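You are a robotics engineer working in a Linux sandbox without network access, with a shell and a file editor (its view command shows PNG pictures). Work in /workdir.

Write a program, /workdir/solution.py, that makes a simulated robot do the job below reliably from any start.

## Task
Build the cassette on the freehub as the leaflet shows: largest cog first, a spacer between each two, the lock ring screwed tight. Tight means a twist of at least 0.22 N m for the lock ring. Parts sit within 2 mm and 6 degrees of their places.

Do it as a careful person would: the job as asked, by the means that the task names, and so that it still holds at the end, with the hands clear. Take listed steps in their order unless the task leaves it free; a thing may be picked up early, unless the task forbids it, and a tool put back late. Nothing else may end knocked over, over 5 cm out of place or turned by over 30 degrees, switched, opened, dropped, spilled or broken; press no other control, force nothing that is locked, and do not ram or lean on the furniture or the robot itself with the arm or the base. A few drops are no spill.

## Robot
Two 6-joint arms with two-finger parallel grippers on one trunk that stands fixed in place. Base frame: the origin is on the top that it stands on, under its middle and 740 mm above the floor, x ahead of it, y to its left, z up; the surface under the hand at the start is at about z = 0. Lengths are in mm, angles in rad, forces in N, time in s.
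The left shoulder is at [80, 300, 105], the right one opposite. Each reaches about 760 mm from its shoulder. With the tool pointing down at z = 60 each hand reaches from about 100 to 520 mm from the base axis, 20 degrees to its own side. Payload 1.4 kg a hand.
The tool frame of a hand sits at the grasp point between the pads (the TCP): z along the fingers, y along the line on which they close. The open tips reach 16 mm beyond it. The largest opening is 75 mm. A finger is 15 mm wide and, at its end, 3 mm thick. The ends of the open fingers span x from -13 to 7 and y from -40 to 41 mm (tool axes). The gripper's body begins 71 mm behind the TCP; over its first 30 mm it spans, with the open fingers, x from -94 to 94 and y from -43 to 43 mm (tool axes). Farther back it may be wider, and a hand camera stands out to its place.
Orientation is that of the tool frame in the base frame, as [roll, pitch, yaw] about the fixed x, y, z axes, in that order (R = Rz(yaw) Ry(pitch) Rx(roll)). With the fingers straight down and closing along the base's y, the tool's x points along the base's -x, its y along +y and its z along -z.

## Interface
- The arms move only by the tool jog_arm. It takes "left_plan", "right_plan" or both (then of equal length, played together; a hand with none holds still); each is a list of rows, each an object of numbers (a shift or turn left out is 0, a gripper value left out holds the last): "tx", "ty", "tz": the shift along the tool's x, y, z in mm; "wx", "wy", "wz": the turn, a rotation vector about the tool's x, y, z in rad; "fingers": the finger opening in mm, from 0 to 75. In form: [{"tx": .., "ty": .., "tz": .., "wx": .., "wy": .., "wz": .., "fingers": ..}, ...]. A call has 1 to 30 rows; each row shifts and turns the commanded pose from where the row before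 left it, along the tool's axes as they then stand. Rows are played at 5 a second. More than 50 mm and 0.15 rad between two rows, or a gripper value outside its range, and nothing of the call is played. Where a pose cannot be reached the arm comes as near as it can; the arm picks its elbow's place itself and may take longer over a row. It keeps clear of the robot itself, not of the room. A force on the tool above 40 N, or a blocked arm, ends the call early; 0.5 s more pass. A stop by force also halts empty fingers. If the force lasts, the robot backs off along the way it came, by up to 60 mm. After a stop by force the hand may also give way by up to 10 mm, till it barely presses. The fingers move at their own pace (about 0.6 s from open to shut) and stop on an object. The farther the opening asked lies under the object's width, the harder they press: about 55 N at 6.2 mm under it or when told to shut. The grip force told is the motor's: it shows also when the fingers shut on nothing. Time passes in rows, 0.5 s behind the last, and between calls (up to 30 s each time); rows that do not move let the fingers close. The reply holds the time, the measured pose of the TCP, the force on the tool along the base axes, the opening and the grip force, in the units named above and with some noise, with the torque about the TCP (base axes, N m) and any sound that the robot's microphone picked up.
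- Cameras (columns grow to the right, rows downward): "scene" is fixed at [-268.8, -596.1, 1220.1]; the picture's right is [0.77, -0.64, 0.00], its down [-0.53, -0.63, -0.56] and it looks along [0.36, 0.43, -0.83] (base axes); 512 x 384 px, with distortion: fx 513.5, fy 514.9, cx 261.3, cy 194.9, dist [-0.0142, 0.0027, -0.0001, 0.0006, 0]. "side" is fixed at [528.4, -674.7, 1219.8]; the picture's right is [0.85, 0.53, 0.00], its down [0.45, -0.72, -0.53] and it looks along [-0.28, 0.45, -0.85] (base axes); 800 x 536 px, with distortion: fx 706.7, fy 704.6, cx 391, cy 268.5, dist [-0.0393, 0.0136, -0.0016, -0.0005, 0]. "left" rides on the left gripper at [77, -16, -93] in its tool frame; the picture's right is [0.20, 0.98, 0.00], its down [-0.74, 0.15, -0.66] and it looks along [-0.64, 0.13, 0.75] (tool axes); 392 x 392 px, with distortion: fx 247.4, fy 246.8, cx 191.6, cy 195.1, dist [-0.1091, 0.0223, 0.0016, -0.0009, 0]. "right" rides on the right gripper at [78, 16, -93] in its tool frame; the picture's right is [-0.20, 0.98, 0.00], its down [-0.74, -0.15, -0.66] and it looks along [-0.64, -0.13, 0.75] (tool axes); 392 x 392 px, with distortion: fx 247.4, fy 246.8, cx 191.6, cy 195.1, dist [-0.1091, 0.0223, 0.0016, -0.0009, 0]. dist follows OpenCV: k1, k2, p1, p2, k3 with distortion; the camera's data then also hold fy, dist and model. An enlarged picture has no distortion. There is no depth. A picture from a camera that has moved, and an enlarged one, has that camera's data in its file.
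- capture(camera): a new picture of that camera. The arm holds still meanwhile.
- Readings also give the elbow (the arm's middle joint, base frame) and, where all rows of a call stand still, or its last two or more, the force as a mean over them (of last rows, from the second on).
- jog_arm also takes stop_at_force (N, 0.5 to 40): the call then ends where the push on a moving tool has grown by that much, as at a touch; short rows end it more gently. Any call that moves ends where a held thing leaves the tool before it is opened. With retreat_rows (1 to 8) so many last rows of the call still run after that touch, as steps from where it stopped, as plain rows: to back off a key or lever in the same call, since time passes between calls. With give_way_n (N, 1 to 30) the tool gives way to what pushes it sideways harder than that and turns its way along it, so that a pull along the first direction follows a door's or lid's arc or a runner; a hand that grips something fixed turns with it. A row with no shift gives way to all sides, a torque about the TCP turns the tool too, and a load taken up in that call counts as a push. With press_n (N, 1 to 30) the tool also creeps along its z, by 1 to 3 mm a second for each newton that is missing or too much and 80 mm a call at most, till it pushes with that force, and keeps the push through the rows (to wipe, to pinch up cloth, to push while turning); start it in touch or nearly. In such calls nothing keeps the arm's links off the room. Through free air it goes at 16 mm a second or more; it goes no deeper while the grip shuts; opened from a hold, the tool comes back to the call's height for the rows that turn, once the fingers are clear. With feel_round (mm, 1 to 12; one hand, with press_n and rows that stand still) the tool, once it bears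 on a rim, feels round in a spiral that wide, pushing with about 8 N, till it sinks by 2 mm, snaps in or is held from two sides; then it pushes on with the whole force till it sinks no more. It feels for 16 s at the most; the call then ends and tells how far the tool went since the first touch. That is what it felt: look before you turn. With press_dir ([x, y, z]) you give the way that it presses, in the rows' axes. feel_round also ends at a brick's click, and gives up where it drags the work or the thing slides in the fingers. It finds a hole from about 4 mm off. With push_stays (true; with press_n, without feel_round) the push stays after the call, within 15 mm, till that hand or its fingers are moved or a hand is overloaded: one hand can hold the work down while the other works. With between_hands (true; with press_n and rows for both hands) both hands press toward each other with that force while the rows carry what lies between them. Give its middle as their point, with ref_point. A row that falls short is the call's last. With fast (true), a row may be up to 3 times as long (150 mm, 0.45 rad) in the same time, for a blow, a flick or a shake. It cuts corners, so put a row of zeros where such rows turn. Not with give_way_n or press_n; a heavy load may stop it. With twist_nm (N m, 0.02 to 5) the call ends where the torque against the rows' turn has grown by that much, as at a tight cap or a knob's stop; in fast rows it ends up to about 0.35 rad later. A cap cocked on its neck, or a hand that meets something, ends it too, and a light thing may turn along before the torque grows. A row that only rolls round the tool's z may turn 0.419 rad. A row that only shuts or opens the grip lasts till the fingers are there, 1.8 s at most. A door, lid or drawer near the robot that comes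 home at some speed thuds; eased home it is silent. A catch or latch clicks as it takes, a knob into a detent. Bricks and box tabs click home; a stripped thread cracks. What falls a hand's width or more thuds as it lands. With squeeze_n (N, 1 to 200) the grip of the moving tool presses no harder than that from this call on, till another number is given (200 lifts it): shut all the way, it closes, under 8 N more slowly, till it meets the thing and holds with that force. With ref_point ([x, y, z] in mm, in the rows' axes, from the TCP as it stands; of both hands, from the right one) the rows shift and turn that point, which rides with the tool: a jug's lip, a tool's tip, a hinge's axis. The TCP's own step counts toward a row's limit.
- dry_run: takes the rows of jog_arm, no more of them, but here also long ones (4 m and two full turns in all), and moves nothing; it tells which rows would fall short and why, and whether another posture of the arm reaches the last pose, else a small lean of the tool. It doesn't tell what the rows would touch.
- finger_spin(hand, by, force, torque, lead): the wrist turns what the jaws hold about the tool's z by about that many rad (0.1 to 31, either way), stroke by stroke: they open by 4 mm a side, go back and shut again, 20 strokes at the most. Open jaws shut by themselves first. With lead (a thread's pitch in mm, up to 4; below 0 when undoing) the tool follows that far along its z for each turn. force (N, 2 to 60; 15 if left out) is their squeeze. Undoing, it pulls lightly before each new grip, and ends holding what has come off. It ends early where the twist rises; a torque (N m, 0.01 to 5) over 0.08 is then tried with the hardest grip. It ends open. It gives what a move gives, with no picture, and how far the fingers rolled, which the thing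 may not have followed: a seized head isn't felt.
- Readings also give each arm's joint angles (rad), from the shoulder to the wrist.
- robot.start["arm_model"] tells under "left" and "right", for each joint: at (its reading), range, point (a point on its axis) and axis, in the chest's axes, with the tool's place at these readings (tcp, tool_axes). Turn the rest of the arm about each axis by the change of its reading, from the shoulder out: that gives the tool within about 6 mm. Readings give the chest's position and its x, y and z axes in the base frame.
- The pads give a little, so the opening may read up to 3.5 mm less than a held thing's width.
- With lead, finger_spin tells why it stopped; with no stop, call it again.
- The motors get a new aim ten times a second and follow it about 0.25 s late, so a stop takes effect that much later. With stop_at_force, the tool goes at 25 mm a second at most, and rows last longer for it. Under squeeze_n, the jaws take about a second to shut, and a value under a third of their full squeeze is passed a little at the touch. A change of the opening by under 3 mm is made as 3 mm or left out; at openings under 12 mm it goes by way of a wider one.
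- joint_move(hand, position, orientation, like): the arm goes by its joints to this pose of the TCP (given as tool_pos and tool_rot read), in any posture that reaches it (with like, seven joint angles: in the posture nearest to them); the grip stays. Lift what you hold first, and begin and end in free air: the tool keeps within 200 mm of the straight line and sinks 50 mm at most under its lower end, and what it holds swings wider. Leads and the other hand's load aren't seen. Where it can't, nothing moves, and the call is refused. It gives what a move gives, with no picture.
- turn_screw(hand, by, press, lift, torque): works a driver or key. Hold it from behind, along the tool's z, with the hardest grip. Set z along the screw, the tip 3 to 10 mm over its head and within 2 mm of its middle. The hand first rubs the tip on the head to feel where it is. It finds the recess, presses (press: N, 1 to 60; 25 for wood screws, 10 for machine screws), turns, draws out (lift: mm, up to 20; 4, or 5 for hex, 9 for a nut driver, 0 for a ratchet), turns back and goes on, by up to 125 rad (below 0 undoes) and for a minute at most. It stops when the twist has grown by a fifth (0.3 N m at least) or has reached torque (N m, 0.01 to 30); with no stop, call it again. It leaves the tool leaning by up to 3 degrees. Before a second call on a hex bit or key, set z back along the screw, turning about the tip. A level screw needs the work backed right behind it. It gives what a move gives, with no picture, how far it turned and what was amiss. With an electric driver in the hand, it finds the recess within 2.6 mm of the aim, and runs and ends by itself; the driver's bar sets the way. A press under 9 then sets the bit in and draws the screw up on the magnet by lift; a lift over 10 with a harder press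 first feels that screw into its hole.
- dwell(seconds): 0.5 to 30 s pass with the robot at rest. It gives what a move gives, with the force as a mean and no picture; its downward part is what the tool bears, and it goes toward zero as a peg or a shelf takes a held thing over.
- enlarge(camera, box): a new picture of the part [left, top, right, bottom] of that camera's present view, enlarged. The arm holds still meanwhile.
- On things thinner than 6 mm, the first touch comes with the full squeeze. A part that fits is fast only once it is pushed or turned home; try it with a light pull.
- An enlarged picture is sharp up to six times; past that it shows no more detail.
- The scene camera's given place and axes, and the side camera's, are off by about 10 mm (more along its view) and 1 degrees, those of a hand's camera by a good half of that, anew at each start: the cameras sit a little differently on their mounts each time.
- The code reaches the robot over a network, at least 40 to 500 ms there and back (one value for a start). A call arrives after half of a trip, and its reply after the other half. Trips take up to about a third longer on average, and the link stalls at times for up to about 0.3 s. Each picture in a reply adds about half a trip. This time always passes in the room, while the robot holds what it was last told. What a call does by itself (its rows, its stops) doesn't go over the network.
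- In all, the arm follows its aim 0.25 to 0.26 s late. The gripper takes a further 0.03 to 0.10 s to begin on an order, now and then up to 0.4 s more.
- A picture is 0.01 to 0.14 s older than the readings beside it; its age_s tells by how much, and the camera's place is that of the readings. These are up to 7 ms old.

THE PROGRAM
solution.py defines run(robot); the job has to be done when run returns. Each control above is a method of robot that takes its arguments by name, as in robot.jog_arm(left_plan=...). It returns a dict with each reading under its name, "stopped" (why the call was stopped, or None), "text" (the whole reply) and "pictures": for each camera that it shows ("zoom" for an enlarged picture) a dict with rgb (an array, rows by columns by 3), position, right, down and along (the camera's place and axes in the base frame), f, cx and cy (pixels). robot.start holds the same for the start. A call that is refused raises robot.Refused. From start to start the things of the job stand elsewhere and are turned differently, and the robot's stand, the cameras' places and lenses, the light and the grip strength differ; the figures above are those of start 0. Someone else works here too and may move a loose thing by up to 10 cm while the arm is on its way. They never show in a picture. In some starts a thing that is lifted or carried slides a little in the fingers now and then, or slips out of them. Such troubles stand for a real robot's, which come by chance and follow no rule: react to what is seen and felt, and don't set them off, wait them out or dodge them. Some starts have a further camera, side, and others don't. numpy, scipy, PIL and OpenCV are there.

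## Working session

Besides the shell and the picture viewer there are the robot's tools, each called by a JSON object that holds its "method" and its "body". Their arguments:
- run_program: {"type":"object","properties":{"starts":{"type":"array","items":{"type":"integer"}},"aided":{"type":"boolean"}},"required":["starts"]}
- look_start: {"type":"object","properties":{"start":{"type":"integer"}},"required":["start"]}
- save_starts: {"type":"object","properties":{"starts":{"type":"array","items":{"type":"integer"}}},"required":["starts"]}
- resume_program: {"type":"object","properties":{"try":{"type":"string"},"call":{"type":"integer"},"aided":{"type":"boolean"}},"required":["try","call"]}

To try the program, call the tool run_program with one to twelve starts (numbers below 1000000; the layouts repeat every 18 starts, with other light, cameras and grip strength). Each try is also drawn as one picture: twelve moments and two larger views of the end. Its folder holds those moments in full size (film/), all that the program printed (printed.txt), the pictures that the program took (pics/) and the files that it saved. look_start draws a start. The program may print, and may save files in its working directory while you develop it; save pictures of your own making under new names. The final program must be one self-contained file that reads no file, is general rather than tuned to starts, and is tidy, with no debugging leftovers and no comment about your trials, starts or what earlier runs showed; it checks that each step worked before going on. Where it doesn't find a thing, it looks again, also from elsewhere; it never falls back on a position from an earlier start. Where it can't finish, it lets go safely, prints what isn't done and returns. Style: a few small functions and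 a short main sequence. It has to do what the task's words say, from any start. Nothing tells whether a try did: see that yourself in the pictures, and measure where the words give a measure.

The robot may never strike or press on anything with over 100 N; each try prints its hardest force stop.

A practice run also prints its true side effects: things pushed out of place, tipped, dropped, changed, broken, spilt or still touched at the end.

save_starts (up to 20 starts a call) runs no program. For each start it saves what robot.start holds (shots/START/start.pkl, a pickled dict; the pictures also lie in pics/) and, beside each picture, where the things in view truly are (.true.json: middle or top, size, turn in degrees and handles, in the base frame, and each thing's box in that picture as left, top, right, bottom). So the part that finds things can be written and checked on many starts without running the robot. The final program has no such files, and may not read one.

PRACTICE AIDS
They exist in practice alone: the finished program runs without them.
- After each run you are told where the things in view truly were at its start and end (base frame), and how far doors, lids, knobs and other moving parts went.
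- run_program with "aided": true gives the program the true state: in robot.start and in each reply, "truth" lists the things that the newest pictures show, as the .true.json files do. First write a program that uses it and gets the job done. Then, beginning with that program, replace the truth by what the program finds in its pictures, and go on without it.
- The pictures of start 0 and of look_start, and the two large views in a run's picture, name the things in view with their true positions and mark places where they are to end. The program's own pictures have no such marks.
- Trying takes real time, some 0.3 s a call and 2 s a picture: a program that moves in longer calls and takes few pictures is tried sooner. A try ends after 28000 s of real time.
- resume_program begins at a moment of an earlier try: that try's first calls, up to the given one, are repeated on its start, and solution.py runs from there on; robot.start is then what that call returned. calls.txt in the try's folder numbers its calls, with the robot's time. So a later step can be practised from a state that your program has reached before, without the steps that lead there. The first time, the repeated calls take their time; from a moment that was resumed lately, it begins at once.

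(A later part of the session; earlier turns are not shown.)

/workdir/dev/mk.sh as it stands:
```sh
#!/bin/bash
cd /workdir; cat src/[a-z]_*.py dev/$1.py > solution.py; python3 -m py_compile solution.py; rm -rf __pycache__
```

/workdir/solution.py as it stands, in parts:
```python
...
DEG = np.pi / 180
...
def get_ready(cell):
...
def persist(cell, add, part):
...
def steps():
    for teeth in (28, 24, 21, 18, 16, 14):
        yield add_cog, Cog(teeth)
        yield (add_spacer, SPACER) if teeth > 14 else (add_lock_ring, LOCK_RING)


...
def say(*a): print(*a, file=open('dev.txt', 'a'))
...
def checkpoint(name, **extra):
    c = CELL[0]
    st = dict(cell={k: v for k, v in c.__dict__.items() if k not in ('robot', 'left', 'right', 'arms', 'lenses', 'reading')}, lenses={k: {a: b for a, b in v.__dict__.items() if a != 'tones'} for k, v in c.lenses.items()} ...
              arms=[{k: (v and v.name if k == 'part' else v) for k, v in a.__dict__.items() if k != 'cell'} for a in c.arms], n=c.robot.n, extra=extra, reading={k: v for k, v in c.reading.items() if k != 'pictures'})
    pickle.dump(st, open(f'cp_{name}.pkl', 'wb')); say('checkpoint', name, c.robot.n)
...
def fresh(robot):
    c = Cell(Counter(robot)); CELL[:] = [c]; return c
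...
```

```bash
cd /workdir; cat src/f_parts.py src/g_seat.py src/h_cogs.py
```

```text
# ---------------------------------------------------------------- the parts

BORE = 16.7
TILTS = turn(vec(*grid([-0.2, 0, 0.2], [-0.2, 0, 0.2]), 0))


class Cog:
    """A cog's shape, with z along its axis and a tooth and a notch of its bore on x."""

    WINDOWS = {28: (36.2, 6.2), 24: (32.3, 6.2), 21: (29.3, 4.5), 18: (26.4, 2.8)}

    def __init__(self, teeth):
        self.name, self.teeth, self.inner, self.height = f'{teeth}T cog', teeth, BORE, 2.0
        self.radius = 6.35 / np.sin(np.pi / teeth) + 1.9
        self.balls = np.vstack([polar(self.radius - 6, around(10)), polar(0.3 * self.radius, around(4))])
        tooth, phase = grid(np.arange(teeth), [-0.46, -0.36, -0.27, -0.19, -0.12, 0, 0.12, 0.19, 0.27, 0.36, 0.46])
        phase = phase[:, None] + [0, 0.002]
        depth = np.interp(abs(phase), [0, 0.08, 0.15, 0.22, 0.3, 0.4, 0.5], [0.1, 0.5, 1.6, 3.6, 5.4, 6.1, 6.4])
        self.rim = polar(self.radius - depth, (tooth[:, None] + phase) * 2 * np.pi / teeth)
        angle = around(72) + SPLINE / 16
        bore = polar(np.where(np.cos(9 * angle) > 0, 17.35, 16.1)[:, None], angle[:, None] - [0, 0.01])
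        out, size = self.WINDOWS.get(teeth, (0, 0))
        self.holes = np.vstack([bore] + [circle(size, 0, 12, polar(out, a))[:, ::-1] for a in around(6) if size])

    def edges(self, eye):
        pairs, near = np.vstack([self.rim, self.holes]), np.sign(eye[2]) * Z
        wall_seen = ((eye - pairs[:, 0]) * np.cross(pairs[:, 1] - pairs[:, 0], Z)).sum(1) > 0
        return np.vstack([pairs + near, pairs[wall_seen] - near])

    def spot(self, view, places, tilted=False):
        """The cog's pose among those given, whatever its turn, or None."""
        middle = places[len(places) // 2]
        near, scale = np.sign(view.eye(middle)[2]) * Z, view.scale(middle)
        plain = np.vstack([self.rim[np.isin(np.arange(len(self.rim)) % 11, (0, 3, 7))], circle(BORE, 0, 24)]) + near
        slack = [5, 5, 5, 0.15, 0.15, 0.2] if tilted else [5, 5, 5, 0.05, 0.05, 0.2]
        poses = (places[:, None] @ turn(Z, around(8) / self.teeth)).reshape(-1, 4, 4)
        scores, results = match(view, plain, poses, max(0.6 * scale, 1)), []
        if tilted:
            poses = (poses[np.argsort(-scores)[:2000], None] @ TILTS).reshape(-1, 4, 4)
            scores = match(view, plain, poses, max(0.6 * scale, 1))
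        for _ in range(3):
            T = poses[scores.argmax()]
            scores = np.where(norm(at(poses) - at(T), axis=1) < 4, -1, scores)
            turned = fit(view, lambda _: plain, T, slack, (2 * scale + 2, scale + 2, 3))[0] @ turn(Z, around(self.teeth))
            T = turned[match(view, self.holes + near, turned, 1.2).argmax()]
            results.append(fit(view, self.edges, T, slack, (5, 3, 2, 2)))
        T, share = max(results, key=lambda entry: entry[1])
        note('cog', view, teeth=self.teeth, _P=apply(T, self.edges(view.eye(T))[::2, 0]), _mid=middle, T=T, share=share)
        return T if share > 0.42 else None


class Ring:
    """A kind of ring: its radii, its height and the height of its straight wall."""

    def __init__(self, name, radius, inner, height, wall):
        self.name, self.radius, self.inner, self.height, self.wall = name, radius, inner, height, wall
        self.balls = polar(radius - 5, around(8))

    def edges(self, eye):
        outer, inner, up = circle(self.radius, 0, 60), circle(self.inner, 0, 48), np.sign(eye[2]) * self.wall / 2 * Z
        near, far = (((eye - rim[:, 0]) * rim[:, 0]).sum(1) * sign > 0 for rim, sign in ((outer, 1), (inner, -1)))
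        through = norm((inner[:, 0] + (eye - inner[:, 0]) * self.wall / abs(eye[2]))[:, :2], axis=1) < self.inner
        parts = [outer[~near] + up, outer[near] - up, inner[~far] + up, inner[through] - up]
        return np.vstack(parts + [outer[near] + up, inner[far] + up] * (self is LOCK_RING))

    def colour(self, view, places):
        """How well the ring's colour shows on its wall, and not round it, at each of many poses."""
        bright, _, red = hues(view)
        image = step(red - 0.9, 0.08) if self is SPACER else step(-0.3 - bright, 0.2) * step(0.8 - red, 0.08)
        eye, angles = view.eye(places[len(places) // 2]), around(24)
        rise = self.height / 2 * np.sign(eye[2]) * np.tanh(-4 * polar(1, angles) @ unit(eye))

        def mean(points):
            pixels = view.pixels(apply(places, points))
            return (sample(image, pixels) * view.holds(pixels)).mean(1)

        return mean(polar((self.radius + self.inner) / 2, angles, rise / 2)) - mean(polar(self.radius + 2.5, angles, rise))

    def spot(self, view, places, tilted=True):
        """The ring's pose among those given, or None."""
        middle = places[len(places) // 2]
        blur, pairs = max(0.8 * view.scale(middle), 1), self.edges(view.eye(middle))[::2]
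        for tilts in (np.eye(4), TILTS)[:1 + tilted]:
            places = (places[:, None] @ tilts).reshape(-1, 4, 4)
            places = places[np.argsort(-self.colour(view, places) - 2 * match(view, pairs, places, blur))[:300]]
        T, share = best_fit(view, self.edges, places[:40:4], [8, 8, 8, 0.2, 0.2, 1e-3],
                            [0.7, 0.7, 1, 0.05, 0.05, 0], (2 * blur + 3, blur + 2, 3, 2, 2))
        note('ring', view, _P=apply(T, self.edges(view.eye(T))[:, 0]), _mid=middle, _ring=self.name, T=T, score=self.colour(view, T[None])[0], share=share)
        return level(T) if share > 0.48 and self.colour(view, T[None])[0] > 0.2 else None


SPACER = Ring('spacer', 21.5, 17.7, 3.6, 2.9)
LOCK_RING = Ring('lock ring', 22.2, 16.1, 10, 10)


def level(T):
    """The frame of a round part with its z upward and its x as near the bench's x as can be."""
    return frame(at(T), T[:3, 2] * np.sign(T[2, 2]), Y)


def see(arm, part, guess, span, tilted=False):
    """Looks at a part that should be within span of the guess, and then farther round it."""
    for span in (span, span + 25):
        view = arm.look(at(guess), 2 * (part.radius + span) + 12)
        found = part.spot(view, view.near(guess, span, 1.5), tilted or span > 25 or isinstance(part, Ring))
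        if found is not None:
            return found
    raise Trouble(f'the {arm.side} camera does not see the {part.name}')


def find_lying(arm, part, places):
    """Searches the bench for a part, at the given places first and then ever farther round the first."""
    cell, spots = arm.cell, vec(*grid([-150, -30, 90], np.arange(-480, 481, 120)), 0)
    spots = spots[np.argsort(norm(spots[:, :2] - places[0][:2], axis=1))[:10]]
    for target in np.vstack([places, spots]) * [1, 1, 0] + 10 * Z:
        q, cost, way = arm.viewpoints(target, around(12), np.array([60, 70]) * DEG, [240, 280], opening=75)
        if cost.min() > 20:
            continue
        arm.travel(q[np.argmin(cost + way[:, 0])], fingers=75)
        view = arm.look(target, 250)
        points = target + vec(*grid(np.arange(-120, 121, 2), np.arange(-120, 121, 2), [-8, 5]))
        points = points[view.holds(view.pixels(points), 15) & (points[:, 0] < 160) & (norm(points[:, :2], axis=1) > 25)]
        found = part.spot(view, pose(points), True)
        if found is not None and at(found)[2] < 45:
            return found
    return None


# ---------------------------------------------------------------- working from above

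def from_above(way, pitch, depth):
    """The tool's pose across a level part, leaning that way with its fingertips at that depth."""
    return turn(Z, way) @ pose([1, 0, -depth]) @ turn(Y, pitch) @ turn(X, np.pi) @ pose(-FINGERTIP)


def stance(arm):
    """The way round the hub, and the least lean, with which the arm works over it and can turn both ways."""
    way, pitches = bearing(arm.true_chain(arm.zero)[1][0]), np.arange(18, 42, 3) * DEG
    grips = pose(150 * Z) @ from_above(way + np.array([[-0.5], [0], [0.5]]), pitches, 4)
    q, short = arm.reach(grips)
    return way, pitches[np.argmin((1e3 * (short > 1) + np.exp((0.12 - arm.leeway(q)) / 0.05)).sum(0) + 5 * pitches)]


def seated(arm, part, seat):
    """Whether the camera shows the part lying in its seat on the hub."""
    view = arm.look(112 * Z, 2 * part.radius + 36)
    seats = spot_tip(view)[0] @ seat @ turn(Z, np.array([-3, 0, 3]) * DEG)

    def edges(eye):
        pairs = part.edges(eye)
        return pairs[~hidden(pairs[:, 0], eye, [(min(17, part.inner + 1), -3, TIP - at(seat)[2])])]

    T, share = best_fit(view, edges, seats, [0.7, 0.7, 0.5, 0.01, 0.01, 0.05], np.zeros(6), (5, 3, 2, 2), 0)
    note('seated', view, _P=apply(T, edges(view.eye(T))[::2, 0]), _seat=seat, name=part.name, off=inv(seats[1]) @ T, share=share)
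    return share > 0.5 and abs(at(inv(seats[1]) @ T)[2]) < 1.3


def tamp(cell):
    """Straddles the hub and pushes down, twisting to and fro, whatever hangs on its ribs."""
    arm, (way, pitch), t = cell.right, stance(cell.right), np.linspace(0, 1, 28)
    arm.travel(arm.rate(pose(158 * Z) @ from_above(way, pitch, 0))[0], fingers=39)
    hub = inv(true_on_tip(arm))
    arm.settle(hub @ pose(139 * Z) @ from_above(way, pitch, 0), 1, FINGERTIP)
    heights = np.interp(t, [0, 0.15, 0.7], [139, 125, max(cell.stack - 2, 109)])
    swings = 0.5 * np.sin(4 * np.pi * np.clip((t - 0.15) / 0.85, 0, 1))
    arm.follow(hub @ pose(vec(0, 0, heights)) @ from_above(way + swings, pitch, 0))
    note('tamped', tip=apply(inv(hub) @ arm.pose(), FINGERTIP), F=np.array(arm.read('contact_force')))
    arm.follow(hub @ pose(vec(0, 0, np.linspace(heights[-1], 150, 5))) @ from_above(way, pitch, 0), rest=1)


def bed_down(cell, part, seat):
    """Makes sure that a part let go on the hub has gone all the way down."""
    for _ in range(3):
        if seated(cell.right, part, seat):
            cell.stack += part.height
            return
        cell.left.travel(PARKED)
        tamp(cell)
    cell.lost = np.zeros(3)
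    raise Trouble(f'the {part.name} does not sit on the hub')


# ---------------------------------------------------------------- putting a cog on

def by_faces(cog, angle, up):
    """The tool's pose on a cog, in the cog's frame: fingers on both faces, clear of the bore."""
    return frame(polar(max(37.5, cog.radius - 8), angle), -polar(1, angle), up)


def shut_on(arm, part, place, narrowest, widest):
    """Shuts the fingers on a part and checks their opening."""
    held = inv(arm.pose()) @ place
    width = arm.grip(0)
    note('shut', arm.look(at(place), 2 * part.radius + 40), w=width, name=part.name)
    if not narrowest < width < widest:
        raise Trouble(f'the {arm.side} hand did not get hold of the {part.name}')
    arm.part, arm.held = part, held


def pinch(arm, cog, place, grip):
    """Slides the open fingers over a cog's rim and shuts them."""
    arm.settle(grip @ back(42), 1.5)
    arm.glide(grip)
    arm.settle(grip, 1.2, tries=8)
    shut_on(arm, cog, place, 0.4, 3.5)


def find_standing(arm, cog):
    """Looks along the rack from both its ends."""
    for side, y in ((-1, 280), (1, 180), (-1, 380), (-1, 180), (1, 280), (1, 380)):
        target = vec(50, y, cog.radius + 6)
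        q, cost, way = arm.viewpoints(target, side * np.arange(90, 140, 10) * DEG, np.array([35, 45, 55]) * DEG, [200, 240])
        arm.travel(q[np.argmin(cost - 2 * abs(way[:, 1]))], fingers=30)
        view = arm.look(target, 220)
        points = target + vec(*grid(np.arange(-30, 31, 2), np.arange(-70, 71, 2.5)), 0)
        points = points[view.holds(view.pixels(points), 30) & (abs(unit(points - at(view.pose))[:, 1]) > 0.35)]
        place = cog.spot(view, frame(points, -Y, Z)) if len(points) else None
        if place is not None:
            return see(arm, cog, place, 3)
    return None


def take_standing(arm, cog, place):
    angles = np.arange(-30, 46, 3) * DEG
    grips = place @ by_faces(cog, bearing(place[2, :2]) + angles, -Z)
    q, cost = arm.rate(grips @ back(42), opening=30, skip=2)
    cost = cost + arm.rate(grips, opening=30, skip=6)[1] + arm.rate(pose(35 * Z) @ grips, skip=2)[1] + angles ** 2
    arm.travel(q[cost.argmin()], fingers=30)
    pinch(arm, cog, see(arm, cog, place, 3) if 0 else place, grips[cost.argmin()])


def take_lying(arm, cog, place):
    """Picks a cog off the bench, one finger in its bore and the other between two teeth."""
    span = cog.radius - 4 - BORE
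    gaps, pitches = grid(around(cog.teeth) + np.pi / cog.teeth, np.array([8, 18, 28]) * DEG)
    holds = turn(Z, gaps + np.pi / 2) @ pose(-(BORE + span / 2) * Y) @ from_above(0, pitches, 1.5)
    q, cost = arm.rate(pose(30 * Z) @ place @ holds, opening=span + 20, skip=6)
    cost = cost + arm.rate(place @ holds, opening=span + 20, skip=6)[1] + pitches - at(place @ holds)[:, 2] / 5
    arm.travel(q[cost.argmin()], fingers=span + 20)
    grip = place @ holds[cost.argmin()]
    place = see(arm, cog, place, 10, True)
    grips = place @ holds[pitches == pitches[cost.argmin()]]
    grip = grips[norm(untwist(inv(grip) @ grips)[:, 3:], axis=1).argmin()]
    arm.settle(pose(8 * Z) @ grip, 1.2, FINGERTIP)
    arm.glide(pose(-3 * Z) @ grip, 3, rest=1)
    note('down', tip=apply(inv(place) @ arm.pose(), FINGERTIP), F=np.array(arm.read('contact_force')))
    shut_on(arm, cog, place, span - 7, span + 6)


def take_cog(cell, cog):
    """The left hand takes the cog from the rack, or from wherever it has come to lie."""
    arm = cell.left
    place = None if cell.lost is None else find_lying(arm, cog, [cell.lost])
    if place is None:
        place = find_standing(arm, cog)
    if place is None:
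        place = find_lying(arm, cog, [vec(50, 270, 0)])
    if place is None:
        raise Lost(f'the {cog.name} is nowhere to be seen')
    (take_standing if abs(place[2, 2]) < 0.5 else take_lying)(arm, cog, place)
    arm.glide(pose(40 * Z) @ arm.pose())


def show_cog(cell):
    """The left hand holds its cog up between the arms, and the right one's camera measures it there."""
    giver, taker = cell.arms
    if abs(giver.held[2, 2]) < 0.5:
        plane, spins = frame(cell.origin() + [210, 0, 210], [-0.87, 0, -0.5], Y), np.array([60, 120]) * DEG
        spins = bearing(plane[2, :2]) + np.array([60, -60]) * DEG
        spins = spins[[apply(plane, polar(1, spins))[:, 1].argmax()]]
    else:
        plane, spins = frame(cell.origin() + [230, 30, 185], [0, 0.5, 0.87], Y), np.arange(50, 131, 20) * DEG
    q, cost = giver.rate(plane @ turn(Z, spins - bearing(at(inv(giver.held)))) @ inv(giver.held))
    giver.travel(q[cost.argmin()])
    guess = giver.pose() @ giver.held
    q, cost, way = taker.viewpoints(at(guess), around(18), np.array([10, 25, 40, 55, 70]) * DEG, [150, 190], opening=24)
    taker.travel(q[np.argmin(cost - abs(way @ guess[:3, 2]) + cell.chance.uniform(0, 0.1, len(q)))], fingers=24)
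    return see(taker, giver.part, guess, 12)


def way_in(cell, angle):
    """The way round the hub, near the right arm's best, from which a cog held at this angle fits the ribs."""
    best = 265 * DEG
    return best + wrap(np.angle(cell.ribs) / 9 + angle - best, SPLINE)


def hand_over(cell, cog):
    giver, taker = cell.arms
    place = show_cog(cell)
    offsets = np.arange(105, 256, 2) * DEG
    angles = bearing(apply(inv(place), at(giver.pose()))) + offsets
    grips = place @ by_faces(cog, angles, Z)
    q, cost = taker.rate(grips @ back(42), opening=24)
    cost = cost + taker.rate(grips, opening=24, skip=6)[1] + (5 * (way_in(cell, angles) - 263 * DEG)) ** 2
    note('choice', off=offsets[cost.argmin()] / DEG, cost=cost.min(), way=way_in(cell, angles)[cost.argmin()] / DEG)
    taker.travel(q[cost.argmin()], fingers=24)
    pinch(taker, cog, place, grips[cost.argmin()])
    giver.grip(giver.read('gripper_width') + (22 if abs(giver.held[2, 2]) < 0.5 else 10))
    giver.glide(giver.pose() @ back(50))


def watch_hub(arm):
    """Sets the left camera steeply over the hub, clear of the right hand's way, and trues it on the hub's tip."""
    q, cost, way = arm.viewpoints(TIP * Z, around(12), np.array([66, 74, 82]) * DEG, [150, 180], opening=25, alone=True)
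    centres, radii = arm.balls(q, 25)
    room = np.minimum(norm(centres - [0, -40, 150], axis=-1), norm(centres - [-20, -130, 160], axis=-1)) - radii
    arm.travel(q[np.argmin(cost + np.exp((85 - room.min(1)) / 8) - 4 * way[:, 2])], fingers=25)
    return true_on_tip(arm)


def thread_cog(cell, cog):
    """Hooks the cog's bore over the hub's tip, far side first, and lays it down along the ribs; gives its seat."""
    arm, fix = cell.right, watch_hub(cell.left)

    def turned(T):
        angle = bearing(at(inv(arm.held)))
        return turn(Z, way_in(cell, angle)) @ T @ turn(Z, -angle)

    def tool(tilt, z, out=0.0):
        return turned(pose([out, 0, z]) @ turn(Y, -tilt * DEG)) @ inv(arm.held)

    def measure(span):
        arm.held = inv(arm.pose()) @ fix @ see(cell.left, cog, inv(fix) @ arm.pose() @ arm.held, span)

    arm.travel(arm.rate(tool(12, 165, 10))[0])
    measure(10)
    arm.glide(tool(12, 150))
    arm.settle(tool(12, 144, -3), 1.5, at(arm.held))
    measure(3)
    miss = arm.settle(tool(12, 138, -3), 0.8, at(arm.held), 14)
    note('above', miss=miss, held=arm.held)
    for stage in ((12, 133, -3), (12, 133, 3), (10, 128, 1), (8, 125)):
        arm.glide(tool(*stage), 3, rest=1)
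    arm.grip(6)
    tips = norm(at(arm.held)) - FINGERTIP[2]
    ok = arm.glide(tool(6, cell.stack + 6 - 0.1 * tips, cog.radius - 6 - tips), 3, stop_at_force=12)
    note('laid', ok=ok, tip=apply(arm.pose(), [0, 0, 16]), F=np.array(arm.read('contact_force')))
    arm.glide(arm.pose() @ back(20), 6)
    arm.glide(tool(8, 132, cog.radius + 35 - tips))
    return turned(pose((cell.stack + 1) * Z))


def add_cog(cell, cog):
    cell.rack = 2 * cog.radius + 8
    if not cell.right.holding():
        if not cell.left.holding():
            take_cog(cell, cog)
        hand_over(cell, cog)
    bed_down(cell, cog, thread_cog(cell, cog))
    cell.left.travel(PARKED)
```

```bash
cd /workdir; cat src/i_rings.py src/j_main.py src/z_dev.py; cat dev/xa.py; cat dev/lib.py
```

```text
# ---------------------------------------------------------------- putting a ring on

def take_ring(cell, ring):
    """The right hand takes a ring, closing along the rails that it lies on."""
    arm, pitch, opening = cell.right, stance(cell.right)[1], 2 * ring.radius + 14
    usual = [vec(25, -235, 0), vec(25, -330, 0)][::-1 if ring is LOCK_RING else 1]
    place = find_lying(arm, ring, usual if cell.lost is None else [cell.lost] + usual)
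    if place is None:
        raise Lost(f'no {ring.name} is to be seen')
    holds = from_above(around(36), pitch, 2.3 if ring is SPACER else 1)
    q, cost = arm.rate(pose(30 * Z) @ place @ holds, opening=opening, skip=6)
    cost = cost + arm.rate(place @ holds, opening=opening, skip=6)[1] + 30 * np.cos(around(36)) ** 2
    note('choice', way=10 * int(cost.argmin()), pitch=pitch / DEG, cost=cost.min())
    arm.travel(q[cost.argmin()], fingers=opening)
    for lift in (0, 1.5, -1):
        arm.settle(pose(22 * Z) @ place @ holds[cost.argmin()], 2.5)
        place = see(arm, ring, place, 10)
        grip = pose(lift * Z) @ place @ holds[cost.argmin()]
        arm.settle(pose(8 * Z) @ grip, 1.5, FINGERTIP)
        miss = arm.settle(grip, 1, FINGERTIP, 8)
        note('down', miss=miss, off=apply(arm.pose(), FINGERTIP) - apply(grip, FINGERTIP))
        try:
            shut_on(arm, ring, place, 2 * ring.radius - 4.5, 2 * ring.radius + 0.3)
            return arm.glide(pose(40 * Z) @ arm.pose())
        except Trouble:
            arm.grip(opening)
    raise Trouble(f'the {ring.name} does not stay in the fingers')


def bring_ring(cell, ring):
    """Carries a ring to just over the hub's tip; gives the tool's pose for any place of the ring, and the hub's."""
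    arm, way = cell.right, stance(cell.right)[0]

    def tool(place):
        return pose(place) @ turn(Z, way - bearing(inv(arm.held)[:3, 0])) @ inv(arm.held)

    def measure(span):
        arm.held = inv(arm.pose()) @ see(arm, ring, arm.pose() @ arm.held, span)

    arm.travel(arm.rate(pose(polar(-22, way, 160)) @ turn(polar(1, way + np.pi / 2), 0.15) @ tool(0 * Z))[0])
    measure(8)
    hub = inv(true_on_tip(arm))
    arm.glide(hub @ tool(152 * Z))
    measure(4)
    miss = arm.settle(hub @ tool((136 + ring.height / 2) * Z), 0.8, at(arm.held))
    note('above', loc=inv(hub) @ arm.pose() @ arm.held, miss=miss, held=arm.held)
    return (lambda place: hub @ tool(place)), hub


def add_spacer(cell, ring):
    arm = cell.right
    if not arm.holding():
        take_ring(cell, ring)
    tool, _ = bring_ring(cell, ring)
    arm.glide(tool(125 * Z), 3, rest=1)
    note('low', loc=inv(_) @ arm.pose() @ arm.held, F=np.array(arm.read('contact_force')))
    arm.grip(2 * ring.radius + 12)
    arm.glide(tool(150 * Z), 8)
    bed_down(cell, ring, pose((cell.stack + ring.height / 2) * Z))
    arm.travel(PARKED)


def start_thread(cell, ring):
    """Stirs the lock ring onto its thread and gives it the first part of a turn."""
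    arm, t = cell.right, np.linspace(0, 1, 16)
    tool, hub = bring_ring(cell, ring)
    arm.follow(tool(polar(1.5 * np.sin(np.pi * t), 6 * np.pi * t, 141 - 14 * t)), rest=1)
    note('low', loc=inv(hub) @ arm.pose() @ arm.held, F=np.array(arm.read('contact_force')))
    arm.follow(hub @ turn(Z, -SWEEP * t) @ inv(hub) @ tool(127 * Z), rest=1, twist_nm=TIGHT)
    note('first', loc=inv(hub) @ arm.pose() @ arm.held, F=np.array(arm.read('contact_force')))
    arm.grip(60)
    return hub


def screw_down(arm, hub):
    """Turns the lock ring stroke by stroke, till two strokes running end on the torque."""
    way, pitch = stance(arm)
    stroke = hub @ pose(127 * Z) @ from_above(way + np.linspace(SWEEP, -SWEEP, 16), pitch + 4 * DEG, 0)
    arm.settle(stroke[-1], 2, FINGERTIP)
    stops = 0
    for _ in range(40):
        reached = norm(untwist(inv(arm.pose()) @ stroke)[:, 3:], axis=1).argmin()
        arm.follow(stroke[max(reached, 1)::-1])
        arm.settle(stroke[0], 2, FINGERTIP)
        if abs(arm.grip(0) - 2 * LOCK_RING.radius + 1) < 2:
            stops = 0 if arm.follow(stroke, rest=1, twist_nm=TIGHT) else stops + 1
        note('stroke', k=_, w=arm.read('gripper_width'), stops=stops, loc=inv(hub) @ arm.pose() @ inv(stroke[0]) @ hub @ pose(127 * Z)) if stops or _ % 5 == 0 else 0
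        arm.grip(60)
        if stops == 2:
            break
    arm.glide(pose(25 * Z) @ arm.pose())
    return stops == 2


SWEEP, TIGHT = 50 * DEG, 0.45


def add_lock_ring(cell, ring):
    arm = cell.right
    cell.rack = 0
    if not arm.holding():
        take_ring(cell, ring)
    hub = start_thread(cell, ring)
    for _ in range(3):
        if screw_down(arm, hub) and seated(arm, ring, pose((cell.stack + ring.height / 2) * Z)):
            return arm.travel(PARKED)
    raise Lost('the lock ring does not go tight')


# ---------------------------------------------------------------- the job

def withdraw(cell):
    """Gets the hands out of whatever went wrong; what they still hold, they keep."""
    for arm in cell.arms:
        if arm.part and not arm.holding():
            cell.lost = apply(arm.pose(), at(arm.held))
        if not arm.holding():
            arm.grip(min(arm.read('gripper_width') + 12, 75))
    for arm in sorted(cell.arms, key=Arm.holding):
        if arm.clearance(arm.read_joints(), alone=arm.holding()) < 12:
            arm.glide(pose(30 * Z) @ arm.pose() if arm.holding() else arm.pose() @ back(50))
        if not arm.holding():
            arm.travel(PARKED)


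def persist(cell, add, part):
    for attempt in range(8):
        try:
            if attempt:
                withdraw(cell)
            add(cell, part)
            cell.lost = None
            return
        except Lost:
            raise
        except Trouble as trouble:
            print(f'{trouble}; trying again')
            note('trouble', why=str(trouble)[:150])
    raise Lost(f'the {part.name} could not be put on')


def steps():
    for teeth in (28, 24, 21, 18, 16, 14):
        yield add_cog, Cog(teeth)
        yield (add_spacer, SPACER) if teeth > 14 else (add_lock_ring, LOCK_RING)


import pickle, time, traceback
np.set_printoptions(precision=2, suppress=True, linewidth=200)
LOG = []
def say(*a): print(*a, file=open('dev.txt', 'a'))
CELL = []
def note(tag, view=None, **kw):
    if not CELL or CELL[0].robot is None: LOG.append(dict(tag=tag, view=view, n=0, **kw)); return
    c = CELL[0]
    LOG.append(dict(tag=tag, n=c.robot.n, view=None if view is None else {k: v for k, v in view.__dict__.items() if k != 'tones'}, truth=c.robot.truth, **kw))
    say(f'[{c.robot.n}]', tag, {k: ((untwist(v) * [1, 1, 1, 57.3, 57.3, 57.3]).round(1).tolist() if np.shape(v) == (4, 4) else round(float(v), 2) if isinstance(v, (float, np.floating)) else np.round(v, 2).tolist() if isinstance(v, np.ndarray) else v) for k, v in kw.items() if k[0] != '_'})
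class Counter:
    def __init__(s, robot, n=0): s.r = robot; s.start = robot.start; s.n = n; s.Refused = robot.Refused; s.truth = robot.start.get('truth')
    def __getattr__(s, name):
        def f(**kw):
            s.n += 1; r = getattr(s.r, name)(**kw)
            if r.get('truth'): s.truth = r['truth']
            if r.get('stopped'): say(f'[{s.n}] STOP', name, r['stopped'][:90])
            return r
        return f
def checkpoint(name, **extra):
    c = CELL[0]
    st = dict(cell={k: v for k, v in c.__dict__.items() if k not in ('robot', 'left', 'right', 'arms', 'lenses', 'reading')}, lenses={k: {a: b for a, b in v.__dict__.items() if a != 'tones'} for k, v in c.lenses.items()},
              arms=[{k: (v and v.name if k == 'part' else v) for k, v in a.__dict__.items() if k != 'cell'} for a in c.arms], n=c.robot.n, extra=extra, reading={k: v for k, v in c.reading.items() if k != 'pictures'})
    pickle.dump(st, open(f'cp_{name}.pkl', 'wb')); say('checkpoint', name, c.robot.n)
def restore(robot, path):
    st = pickle.load(open(path, 'rb')); c = Cell.__new__(Cell); c.lost = None; c.chance = np.random.default_rng(0); c.__dict__.update(st['cell']); c.reading = st['reading']
    c.robot = Counter(robot, st['n']) if robot else None
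    c.lenses = {k: mkview(d) for k, d in st['lenses'].items()}
    c.arms = []
    for d in st['arms']:
        a = Arm.__new__(Arm); a.part = a.held = None; a.__dict__.update(d); a.part = mkpart(a.part); a.cell = c; c.arms.append(a)
    c.left, c.right = c.arms; CELL[:] = [c]; c.extra = st['extra']; return c
def mkpart(n): return n and (SPACER if n == 'spacer' else LOCK_RING if n == 'lock ring' else Cog(int(n[:2])))
def mkview(d):
    v = View.__new__(View); v.__dict__.update(d); v.tones = cv2.GaussianBlur(np.sqrt(v.rgb.astype(np.float32) / 255), (0, 0), 0.8); return v
def fresh(robot):
    c = Cell(Counter(robot)); CELL[:] = [c]; return c
def run(robot):
    try: experiment(robot)
    except Exception as e: say(traceback.format_exc()[-1500:]); print('FAILED', repr(e)[:150])
    finally: pickle.dump(LOG, open('log.pkl', 'wb'))
def experiment(robot):
    c=fresh(robot); L,R=c.arms
    get_ready(c); c.ground=32; say('ribs',np.angle(c.ribs)/9/DEG%40); checkpoint('ready')
    for n in TEETH:
        add_cog(c,n); L.travel(PARKED); checkpoint(f'cog{n}')
        if n>14: add_spacer(c); R.travel(PARKED); checkpoint(f'spacer{n}')
    c.rack=0; add_lock_ring(c); R.travel(PARKED); print('DONE')
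import glob,pickle,json,sys,os
for _f in sorted(glob.glob('/workdir/src/[a-y]_*.py')): exec(compile(open(_f).read(),_f,'exec'),globals())
np.set_printoptions(precision=2,suppress=True,linewidth=200)
sys.path.insert(0,'/workdir/dev')
from mont import mont
def true_hub(s):
    d=json.load(open(f'/workdir/shots/{s%18}/pics/000_scene.true.json'))
    c=[t for t in d['things'] if t['name'].startswith('eighteen')][0]['centre']; return np.array([round(c[0]-50,-1),round(c[1]-145,-1),0])
def draw(v,*sets,k=2,gain=1.):
    im=cv2.resize(v.rgb[:,:,::-1],None,fx=k,fy=k,interpolation=cv2.INTER_CUBIC); im=(255*(im/255.)**(1/gain)).astype(np.uint8)
    for P,c in zip(sets,[(0,0,255),(0,255,0),(255,0,255),(0,255,255),(255,255,0),(255,0,0)]*5):
        for u in v.pixels(np.reshape(P,(-1,3))): cv2.circle(im,tuple(np.clip(np.round((u+.5)*k-.5),-99,9999).astype(int).tolist()),1,c,-1)
    return im
exec(open('/workdir/src/z_dev.py').read().split('def run(')[0],globals())
def load(run):
    d=f'/workdir/runs/{run}'; d=d if os.path.isdir(d) else sorted(glob.glob(d+'*'))[-1]
    L=pickle.load(open(d+'/log.pkl','rb'))
    for l in L:
        if l['view']: l['view']=mkview(l['view'])
    return L
class Fake:
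    Refused=Exception
    def __init__(s,start): s.start=pickle.load(open(f'/workdir/shots/{start}/start.pkl','rb'))
def fake_cell(s):
    c=Cell(Fake(s)); h=true_hub(s)
    for a in c.arms:
        a.errors[:2]-=h[:2]; a.guess[:2]-=h[:2]; park(a)
    return c
def park(a,q=PARKED):
    j=np.zeros(7); j[JOINTS]=q; r=a.cell.reading; r[a.side+'_joint angles']=j; T=a.chain(q)[0]
    r[a.side+'_tool_pos']=at(T); r[a.side+'_tool_rot']=Rotation.from_matrix(T[:3,:3]).as_euler('xyz')
def tile(l,size,gain=1.3,label=''):
    v=l['view']; S=[]
    if l['tag']=='tip': S=[apply(l['T'],tip_edges(v.eye(l['T']))[:,0])]
    if l.get('_P') is not None: S=[l['_P']]
    im=draw(v,*S,k=2 if S else 1,gain=gain); im=cv2.resize(im,(size,size),interpolation=cv2.INTER_AREA); cv2.putText(im,f"{label} {l['n']} {l['tag']}",(3,14),0,.5,(0,255,255),1); return im
def show(runs,tags=None,size=392,cols=4,sl=slice(None),gain=1.3,out='/workdir/pics/m.png'):
    ims=[]
    for run in [runs] if isinstance(runs,str) else runs:
        ims+=[tile(l,size,gain,run.split('start')[-1]) for l in [l for l in load(run) if l['view'] and (tags is None or l['tag'] in tags)][sl]]
    mont(ims,out,size,cols)
```

```bash
cd /workdir; cat > dev/xd.py <<'EOF'
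def experiment(robot):
    c=fresh(robot)
    get_ready(c); say('ribs',np.angle(c.ribs)/9/DEG%40, 'misfit', c.left.misfit.round(1), c.right.misfit.round(1)); checkpoint('ready')
    last=0
    for add,part in steps():
        persist(c,add,part)
        if add is add_cog: last=part.teeth
        checkpoint(part.name.split()[-1]+str(last))
    print('DONE', c.robot.n, c.reading['clock'])
EOF
dev/mk.sh xd; wc solution.py
```

```text
 1250  7692 61086 solution.py
```

{"method": "run_program", "body": {"starts": [3,5,8], "aided": true}}

```text
start 3: the program ran to its end; ended at 1965 s after 1101 calls; force stops 0; side effects: none; picture: runs/024_start3/film.png
truly, at the start (base frame, mm): twenty-eight tooth cog middle [340.0, 393.0, 65.0], turned 90.0 degrees; cog spacer middle [276.0, -102.0, 17.0], turned -90.0 degrees; twenty-four tooth cog middle [340.0, 293.0, 57.0], turned 90.0 degrees; cog spacer middle [274.0, -184.0, 14.0], turned -90.0 degrees; twenty-one tooth cog middle [340.0, 493.0, 50.0], turned 90.0 degrees; cog spacer middle [270.0, -250.0, 17.0], turned -90.0 degrees; eighteen tooth cog middle [339.0, 245.0, 44.0], turned 0.0 degrees; cog spacer middle [360.0, -100.0, 17.0], turned -90.0 degrees; sixteen tooth cog middle [339.0, 345.0, 40.0], turned 0.0 degrees; cog spacer middle [363.0, -164.0, 14.0], turned -89.0 degrees; fourteen tooth cog middle [338.0, 445.0, 36.0], turned 0.0 degrees; lock ring middle [360.0, -250.0, 20.0], turned -90.0 degrees; leaflet middle [559.0, 82.0, 133.0], turned -74.0 degrees; enamel mug middle [630.0, -480.0, 40.0], turned -76.0 degrees
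truly, at the end (base frame, mm): twenty-eight tooth cog middle [289.0, 100.0, 93.0], turned -170.0 degrees; cog spacer middle [290.0, 101.0, 96.0], turned -131.0 degrees; twenty-four tooth cog middle [289.0, 99.0, 98.0], turned -170.0 degrees; cog spacer middle [290.0, 100.0, 112.0], turned -125.0 degrees; twenty-one tooth cog middle [289.0, 100.0, 104.0], turned -171.0 degrees; cog spacer middle [290.0, 100.0, 101.0], turned -119.0 degrees; eighteen tooth cog middle [290.0, 100.0, 109.0], turned -172.0 degrees; cog spacer middle [290.0, 100.0, 107.0], turned -95.0 degrees; sixteen tooth cog middle [289.0, 100.0, 115.0], turned -172.0 degrees; cog spacer middle [290.0, 100.0, 118.0], turned -47.0 degrees; fourteen tooth cog middle [290.0, 100.0, 121.0], turned -169.0 degrees; lock ring middle [290.0, 100.0, 127.0], turned -179.0 degrees; leaflet middle [559.0, 82.0, 133.0], turned -74.0 degrees
the spacer does not stay in the fingers; trying again
the spacer does not stay in the fingers; trying again
the spacer does not stay in the fingers; trying again
the spacer does not stay in the fingers; trying again
the spacer does not stay in the fingers; trying again
FAILED Lost('the lock ring does not go tight')

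start 5: the program ran to its end; ended at 1540 s after 711 calls; force stops 0; side effects: none; picture: runs/024_start5/film.png
truly, at the start (base frame, mm): twenty-eight tooth cog middle [340.0, 293.0, 65.0], turned 90.0 degrees; cog spacer middle [270.0, -200.0, 17.0], turned -90.0 degrees; twenty-four tooth cog middle [340.0, 193.0, 57.0], turned 90.0 degrees; cog spacer middle [270.0, -275.0, 17.0], turned -90.0 degrees; twenty-one tooth cog middle [340.0, 393.0, 50.0], turned 90.0 degrees; cog spacer middle [270.0, -350.0, 17.0], turned -90.0 degrees; eighteen tooth cog middle [339.0, 145.0, 44.0], turned 0.0 degrees; cog spacer middle [357.0, -209.0, 14.0], turned -96.0 degrees; sixteen tooth cog middle [339.0, 245.0, 40.0], turned 0.0 degrees; cog spacer middle [356.0, -275.0, 17.0], turned -95.0 degrees; fourteen tooth cog middle [338.0, 345.0, 36.0], turned 0.0 degrees; lock ring middle [355.0, -352.0, 20.0], turned -88.0 degrees; leaflet middle [507.0, -79.0, 133.0], turned -87.0 degrees; enamel mug middle [630.0, -580.0, 40.0], turned -76.0 degrees; small enamel tin middle [630.0, 580.0, 36.0], turned -110.0 degrees
truly, at the end (base frame, mm): twenty-eight tooth cog middle [290.0, 0.0, 93.0], turned -169.0 degrees; cog spacer middle [290.0, -1.0, 112.0], turned -130.0 degrees; twenty-four tooth cog middle [289.0, -1.0, 99.0], turned -170.0 degrees; cog spacer middle [290.0, 0.0, 101.0], turned -133.0 degrees; twenty-one tooth cog middle [290.0, 0.0, 104.0], turned -170.0 degrees; cog spacer middle [290.0, 0.0, 118.0], turned 42.0 degrees; eighteen tooth cog middle [289.0, -1.0, 109.0], turned -172.0 degrees; cog spacer middle [290.0, 0.0, 107.0], turned -129.0 degrees; sixteen tooth cog middle [290.0, -1.0, 115.0], turned -172.0 degrees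; cog spacer middle [290.0, 0.0, 96.0], turned -126.0 degrees; fourteen tooth cog middle [289.0, 0.0, 121.0], turned -172.0 degrees; lock ring middle [290.0, 0.0, 127.0], turned -24.0 degrees; leaflet middle [507.0, -79.0, 133.0], turned -87.0 degrees; small enamel tin middle [630.0, 580.0, 36.0], turned -110.0 degrees
FAILED Lost('the lock ring does not go tight')

start 8: the program ran to its end; ended at 637 s after 316 calls; force stops 1, the hardest at 50 N; side effects: cs cog24 is still touched; picture: runs/024_start8/film.png
truly, at the start (base frame, mm): twenty-eight tooth cog middle [340.0, 243.0, 65.0], turned 90.0 degrees; cog spacer middle [270.0, -263.0, 15.0], turned -90.0 degrees; twenty-four tooth cog middle [340.0, 143.0, 57.0], turned 90.0 degrees; cog spacer middle [270.0, -325.0, 17.0], turned -90.0 degrees; twenty-one tooth cog middle [340.0, 343.0, 50.0], turned 90.0 degrees; cog spacer middle [270.0, -400.0, 17.0], turned -90.0 degrees; eighteen tooth cog middle [339.0, 95.0, 44.0], turned 0.0 degrees; cog spacer middle [360.0, -250.0, 17.0], turned -90.0 degrees; sixteen tooth cog middle [339.0, 195.0, 40.0], turned 0.0 degrees; cog spacer middle [365.0, -326.0, 17.0], turned -90.0 degrees; fourteen tooth cog middle [338.0, 295.0, 36.0], turned 0.0 degrees; lock ring middle [360.0, -400.0, 20.0], turned -90.0 degrees; leaflet middle [556.0, -56.0, 133.0], turned -96.0 degrees; small enamel tin middle [630.0, 530.0, 36.0], turned -110.0 degrees; enamel mug middle [630.0, -630.0, 40.0], turned -76.0 degrees
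truly, at the end (base frame, mm): twenty-eight tooth cog middle [289.0, -50.0, 95.0], turned -171.0 degrees; cog spacer middle [270.0, -263.0, 15.0], turned -90.0 degrees; twenty-four tooth cog middle [290.0, -50.0, 103.0], turned -170.0 degrees; cog spacer middle [270.0, -325.0, 17.0], turned -90.0 degrees; twenty-one tooth cog middle [340.0, 343.0, 50.0], turned 90.0 degrees; cog spacer middle [289.0, -51.0, 124.0], turned 74.0 degrees; eighteen tooth cog middle [339.0, 93.0, 44.0], turned 63.0 degrees; cog spacer middle [360.0, -250.0, 17.0], turned -90.0 degrees; sixteen tooth cog middle [339.0, 195.0, 40.0], turned 0.0 degrees; cog spacer middle [290.0, -50.0, 100.0], turned 30.0 degrees; fourteen tooth cog middle [338.0, 295.0, 36.0], turned 0.0 degrees; lock ring middle [360.0, -400.0, 20.0], turned -90.0 degrees; leaflet middle [556.0, -56.0, 133.0], turned -96.0 degrees; small enamel tin middle [630.0, 530.0, 36.0], turned -110.0 degrees
the spacer does not sit on the hub; trying again
the right arm: stopped in row 30 (right hand): the force on the tool passed its limit at 50 N (the readings are from after the stop); the commanded pose is now the measured one; trying again
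the right arm did not get there; trying again
the right arm did not get there; trying again
the right arm did not get there; trying again
the right arm did not get there; trying again
the right arm did not get there; trying again
the right arm did not get there; trying again
FAILED Lost('the spacer could not be put on')
```

```bash
cd /workdir; cut -c1-220 runs/024_start8/dev.txt | tail -n +20 | head -120
```

```text
[70] shut {'w': 1.6, 'name': '28T cog'}
[75] cog {'teeth': 28, 'T': [-80.9, 62.0, 201.2, 128.5, -49.2, -78.1], 'share': 0.77}
[75] choice {'off': 243.0, 'cost': 0.42, 'way': 262.97}
[80] shut {'w': 1.6, 'name': '28T cog'}
[85] tip {'T': [1.2, 0.3, 69.7, 0.0, 0.0, -0.0], 'share': 0.67}
[88] cog {'teeth': 28, 'T': [2.8, -10.6, 153.8, -3.1, -18.8, -170.3], 'share': 0.72}
[97] cog {'teeth': 28, 'T': [3.1, 2.4, 144.5, -4.4, -17.5, -169.4], 'share': 0.76}
[103] above {'miss': 0.6, 'held': [-3.4, -1.7, 49.6, -89.8, 13.7, 12.6]}
[109] laid {'ok': True, 'tip': [-12.83, -49.64, 106.34], 'F': [1.5, -0.5, 1.0]}
[112] tip {'T': [1.0, 0.0, 70.6, 0.0, -0.0, -0.0], 'share': 0.86}
[112] seated {'name': '28T cog', 'off': [0.9, 0.6, 0.1, 0.2, -0.3, -1.0], 'share': 0.79}
checkpoint cog28 113
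[115] ring {'T': [78.6, -278.1, 14.3, -0.4, -0.6, -0.0], 'score': 0.96, 'share': 0.96}
[115] choice {'way': 100, 'pitch': 18.0, 'cost': 10.47}
[120] ring {'T': [75.4, -278.7, 16.7, -0.9, -0.0, -0.1], 'score': 0.96, 'share': 0.94}
[123] down {'miss': 0.72, 'off': [-0.55, -0.1, 0.46]}
[125] shut {'w': 41.6, 'name': 'spacer'}
[128] ring {'T': [16.8, 15.2, 159.9, -2.0, -10.9, 125.8], 'score': 0.95, 'share': 0.85}
[129] tip {'T': [1.1, 1.6, 69.5, -0.0, -0.0, -0.0], 'share': 0.54}
[131] ring {'T': [2.1, 1.4, 152.7, 0.1, -0.5, 0.6], 'score': 0.97, 'share': 0.86}
[136] above {'loc': [-0.1, -0.7, 137.8, 0.1, -0.1, -0.3], 'miss': 0.7, 'held': [1.6, -1.1, 14.2, 64.3, -149.7, -9.0]}
[137] low {'loc': [1.2, 1.7, 130.0, 0.4, -0.4, -0.2], 'F': [1.8, 2.2, 0.9]}
[140] tip {'T': [-1.0, 0.2, 70.9, -0.0, 0.0, 0.0], 'share': 0.64}
[140] seated {'name': 'spacer', 'off': [0.2, 0.7, 0.0, 0.1, 0.0, -0.1], 'share': 0.62}
checkpoint spacer28 141
[143] cog {'teeth': 24, 'T': [54.6, 348.1, 57.5, 80.1, -51.9, 52.4], 'share': 0.16}
[146] cog {'teeth': 24, 'T': [49.9, 193.8, 57.0, 71.2, 71.3, -67.2], 'share': 0.68}
[147] cog {'teeth': 24, 'T': [50.1, 193.9, 57.2, 30.4, -113.8, 108.3], 'share': 0.72}
[154] shut {'w': 1.4, 'name': '24T cog'}
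[158] cog {'teeth': 24, 'T': [-81.5, 60.1, 200.3, 124.8, -53.8, -75.6], 'share': 0.79}
[158] choice {'off': 255.0, 'cost': 0.48, 'way': 263.93}
[164] shut {'w': 1.6, 'name': '24T cog'}
[169] tip {'T': [1.4, 0.1, 69.1, -0.0, 0.0, 0.0], 'share': 0.63}
[171] cog {'teeth': 24, 'T': [1.5, -12.4, 156.5, -11.6, -5.1, -50.9], 'share': 0.71}
[175] cog {'teeth': 24, 'T': [2.8, 2.5, 142.7, -8.9, 8.8, 69.7], 'share': 0.72}
[188] above {'miss': 0.48, 'held': [-4.1, -0.6, 37.8, -62.5, -80.3, -80.3]}
[194] laid {'ok': True, 'tip': [-9.72, -41.95, 110.07], 'F': [-0.1, -0.2, 0.8]}
[197] tip {'T': [1.3, 1.0, 70.4, 0.0, -0.0, -0.0], 'share': 0.88}
[197] seated {'name': '24T cog', 'off': [-1.1, 0.4, -0.0, 0.1, 0.1, -0.4], 'share': 0.69}
checkpoint cog24 198
[200] ring {'T': [-17.5, -352.1, 15.3, -0.8, 0.1, 0.0], 'score': 0.97, 'share': 0.96}
[200] choice {'way': 90, 'pitch': 18.0, 'cost': 0.02}
[205] ring {'T': [-19.8, -353.5, 17.5, -1.0, 0.1, 0.0], 'score': 0.97, 'share': 0.97}
[209] down {'miss': 0.57, 'off': [-0.43, 0.09, 0.36]}
[211] shut {'w': 41.6, 'name': 'spacer'}
[215] ring {'T': [17.4, 15.5, 161.0, -4.1, -10.9, 135.6], 'score': 0.94, 'share': 0.83}
[216] tip {'T': [0.6, 2.1, 69.8, 0.0, -0.0, 0.0], 'share': 0.54}
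[218] ring {'T': [0.7, 2.2, 152.1, -0.0, 0.1, 0.9], 'score': 0.97, 'share': 0.87}
[223] above {'loc': [-0.6, -0.0, 137.7, -0.1, -0.1, -0.3], 'miss': 0.64, 'held': [1.3, -1.2, 14.0, 64.4, -150.0, -10.4]}
[224] low {'loc': [0.6, 0.8, 129.8, 0.3, -0.4, -0.3], 'F': [1.5, 0.9, 1.3]}
[227] tip {'T': [-0.8, -0.1, 71.0, 0.0, -0.0, 0.0], 'share': 0.69}
[227] seated {'name': 'spacer', 'off': [-0.1, 0.1, -0.0, 0.1, 0.0, 3.0], 'share': 0.14}
[230] tip {'T': [0.1, -0.3, 70.9, 0.0, -0.0, 0.0], 'share': 0.48}
[244] tamped {'tip': [6.09, 4.89, 116.49], 'F': [0.9, 2.8, 1.7]}
[246] tip {'T': [0.0, -0.8, 71.1, -0.0, 0.0, -0.0], 'share': 0.62}
[246] seated {'name': 'spacer', 'off': [-0.1, 0.2, 0.0, 0.1, 0.0, 3.0], 'share': 0.12}
[249] tip {'T': [-2.1, -0.7, 72.9, 0.0, 0.0, -0.0], 'share': 0.51}
[258] tamped {'tip': [3.28, 1.15, 115.61], 'F': [2.2, 2.6, 1.6]}
[260] tip {'T': [-0.5, -0.6, 71.4, -0.0, 0.0, 0.0], 'share': 0.6}
[260] seated {'name': 'spacer', 'off': [0.1, 0.1, 0.1, 0.1, 0.1, 3.0], 'share': 0.16}
[263] tip {'T': [-1.9, -0.4, 72.2, -0.0, 0.0, -0.0], 'share': 0.5}
[267] tamped {'tip': [4.84, 6.05, 113.36], 'F': [1.3, 0.9, 3.5]}
[268] trouble {'why': 'the spacer does not sit on the hub'}
[274] ring {'T': [98.9, -12.2, 18.0, -17.7, 5.4, -0.6], 'score': 0.35, 'share': 0.48}
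[274] choice {'way': 270, 'pitch': 18.0, 'cost': 1310.23}
[275] STOP jog_arm stopped in row 30 (right hand): the force on the tool passed its limit at 50 N (the readin
[276] refused {}
[276] trouble {'why': 'the right arm: stopped in row 30 (right hand): the force on the tool passed its limit at 50 N (the readings are from after the stop); the commanded po'}
[283] refused {}
[283] trouble {'why': 'the right arm did not get there'}
[290] refused {}
[290] trouble {'why': 'the right arm did not get there'}
[296] refused {}
[296] trouble {'why': 'the right arm did not get there'}
[302] refused {}
[302] trouble {'why': 'the right arm did not get there'}
[309] refused {}
[309] trouble {'why': 'the right arm did not get there'}
[316] refused {}
[316] trouble {'why': 'the right arm did not get there'}
Traceback (most recent call last):
  File "solution.py", line 1239, in run
    try: experiment(robot)
         ~~~~~~~~~~^^^^^^^
  File "solution.py", line 1247, in experiment
    persist(c,add,part)
    ~~~~~~~^^^^^^^^^^^^
  File "solution.py", line 1192, in persist
    raise Lost(f'the {part.name} could not be put on')
<run_path>.Lost: the spacer could not be put on
```

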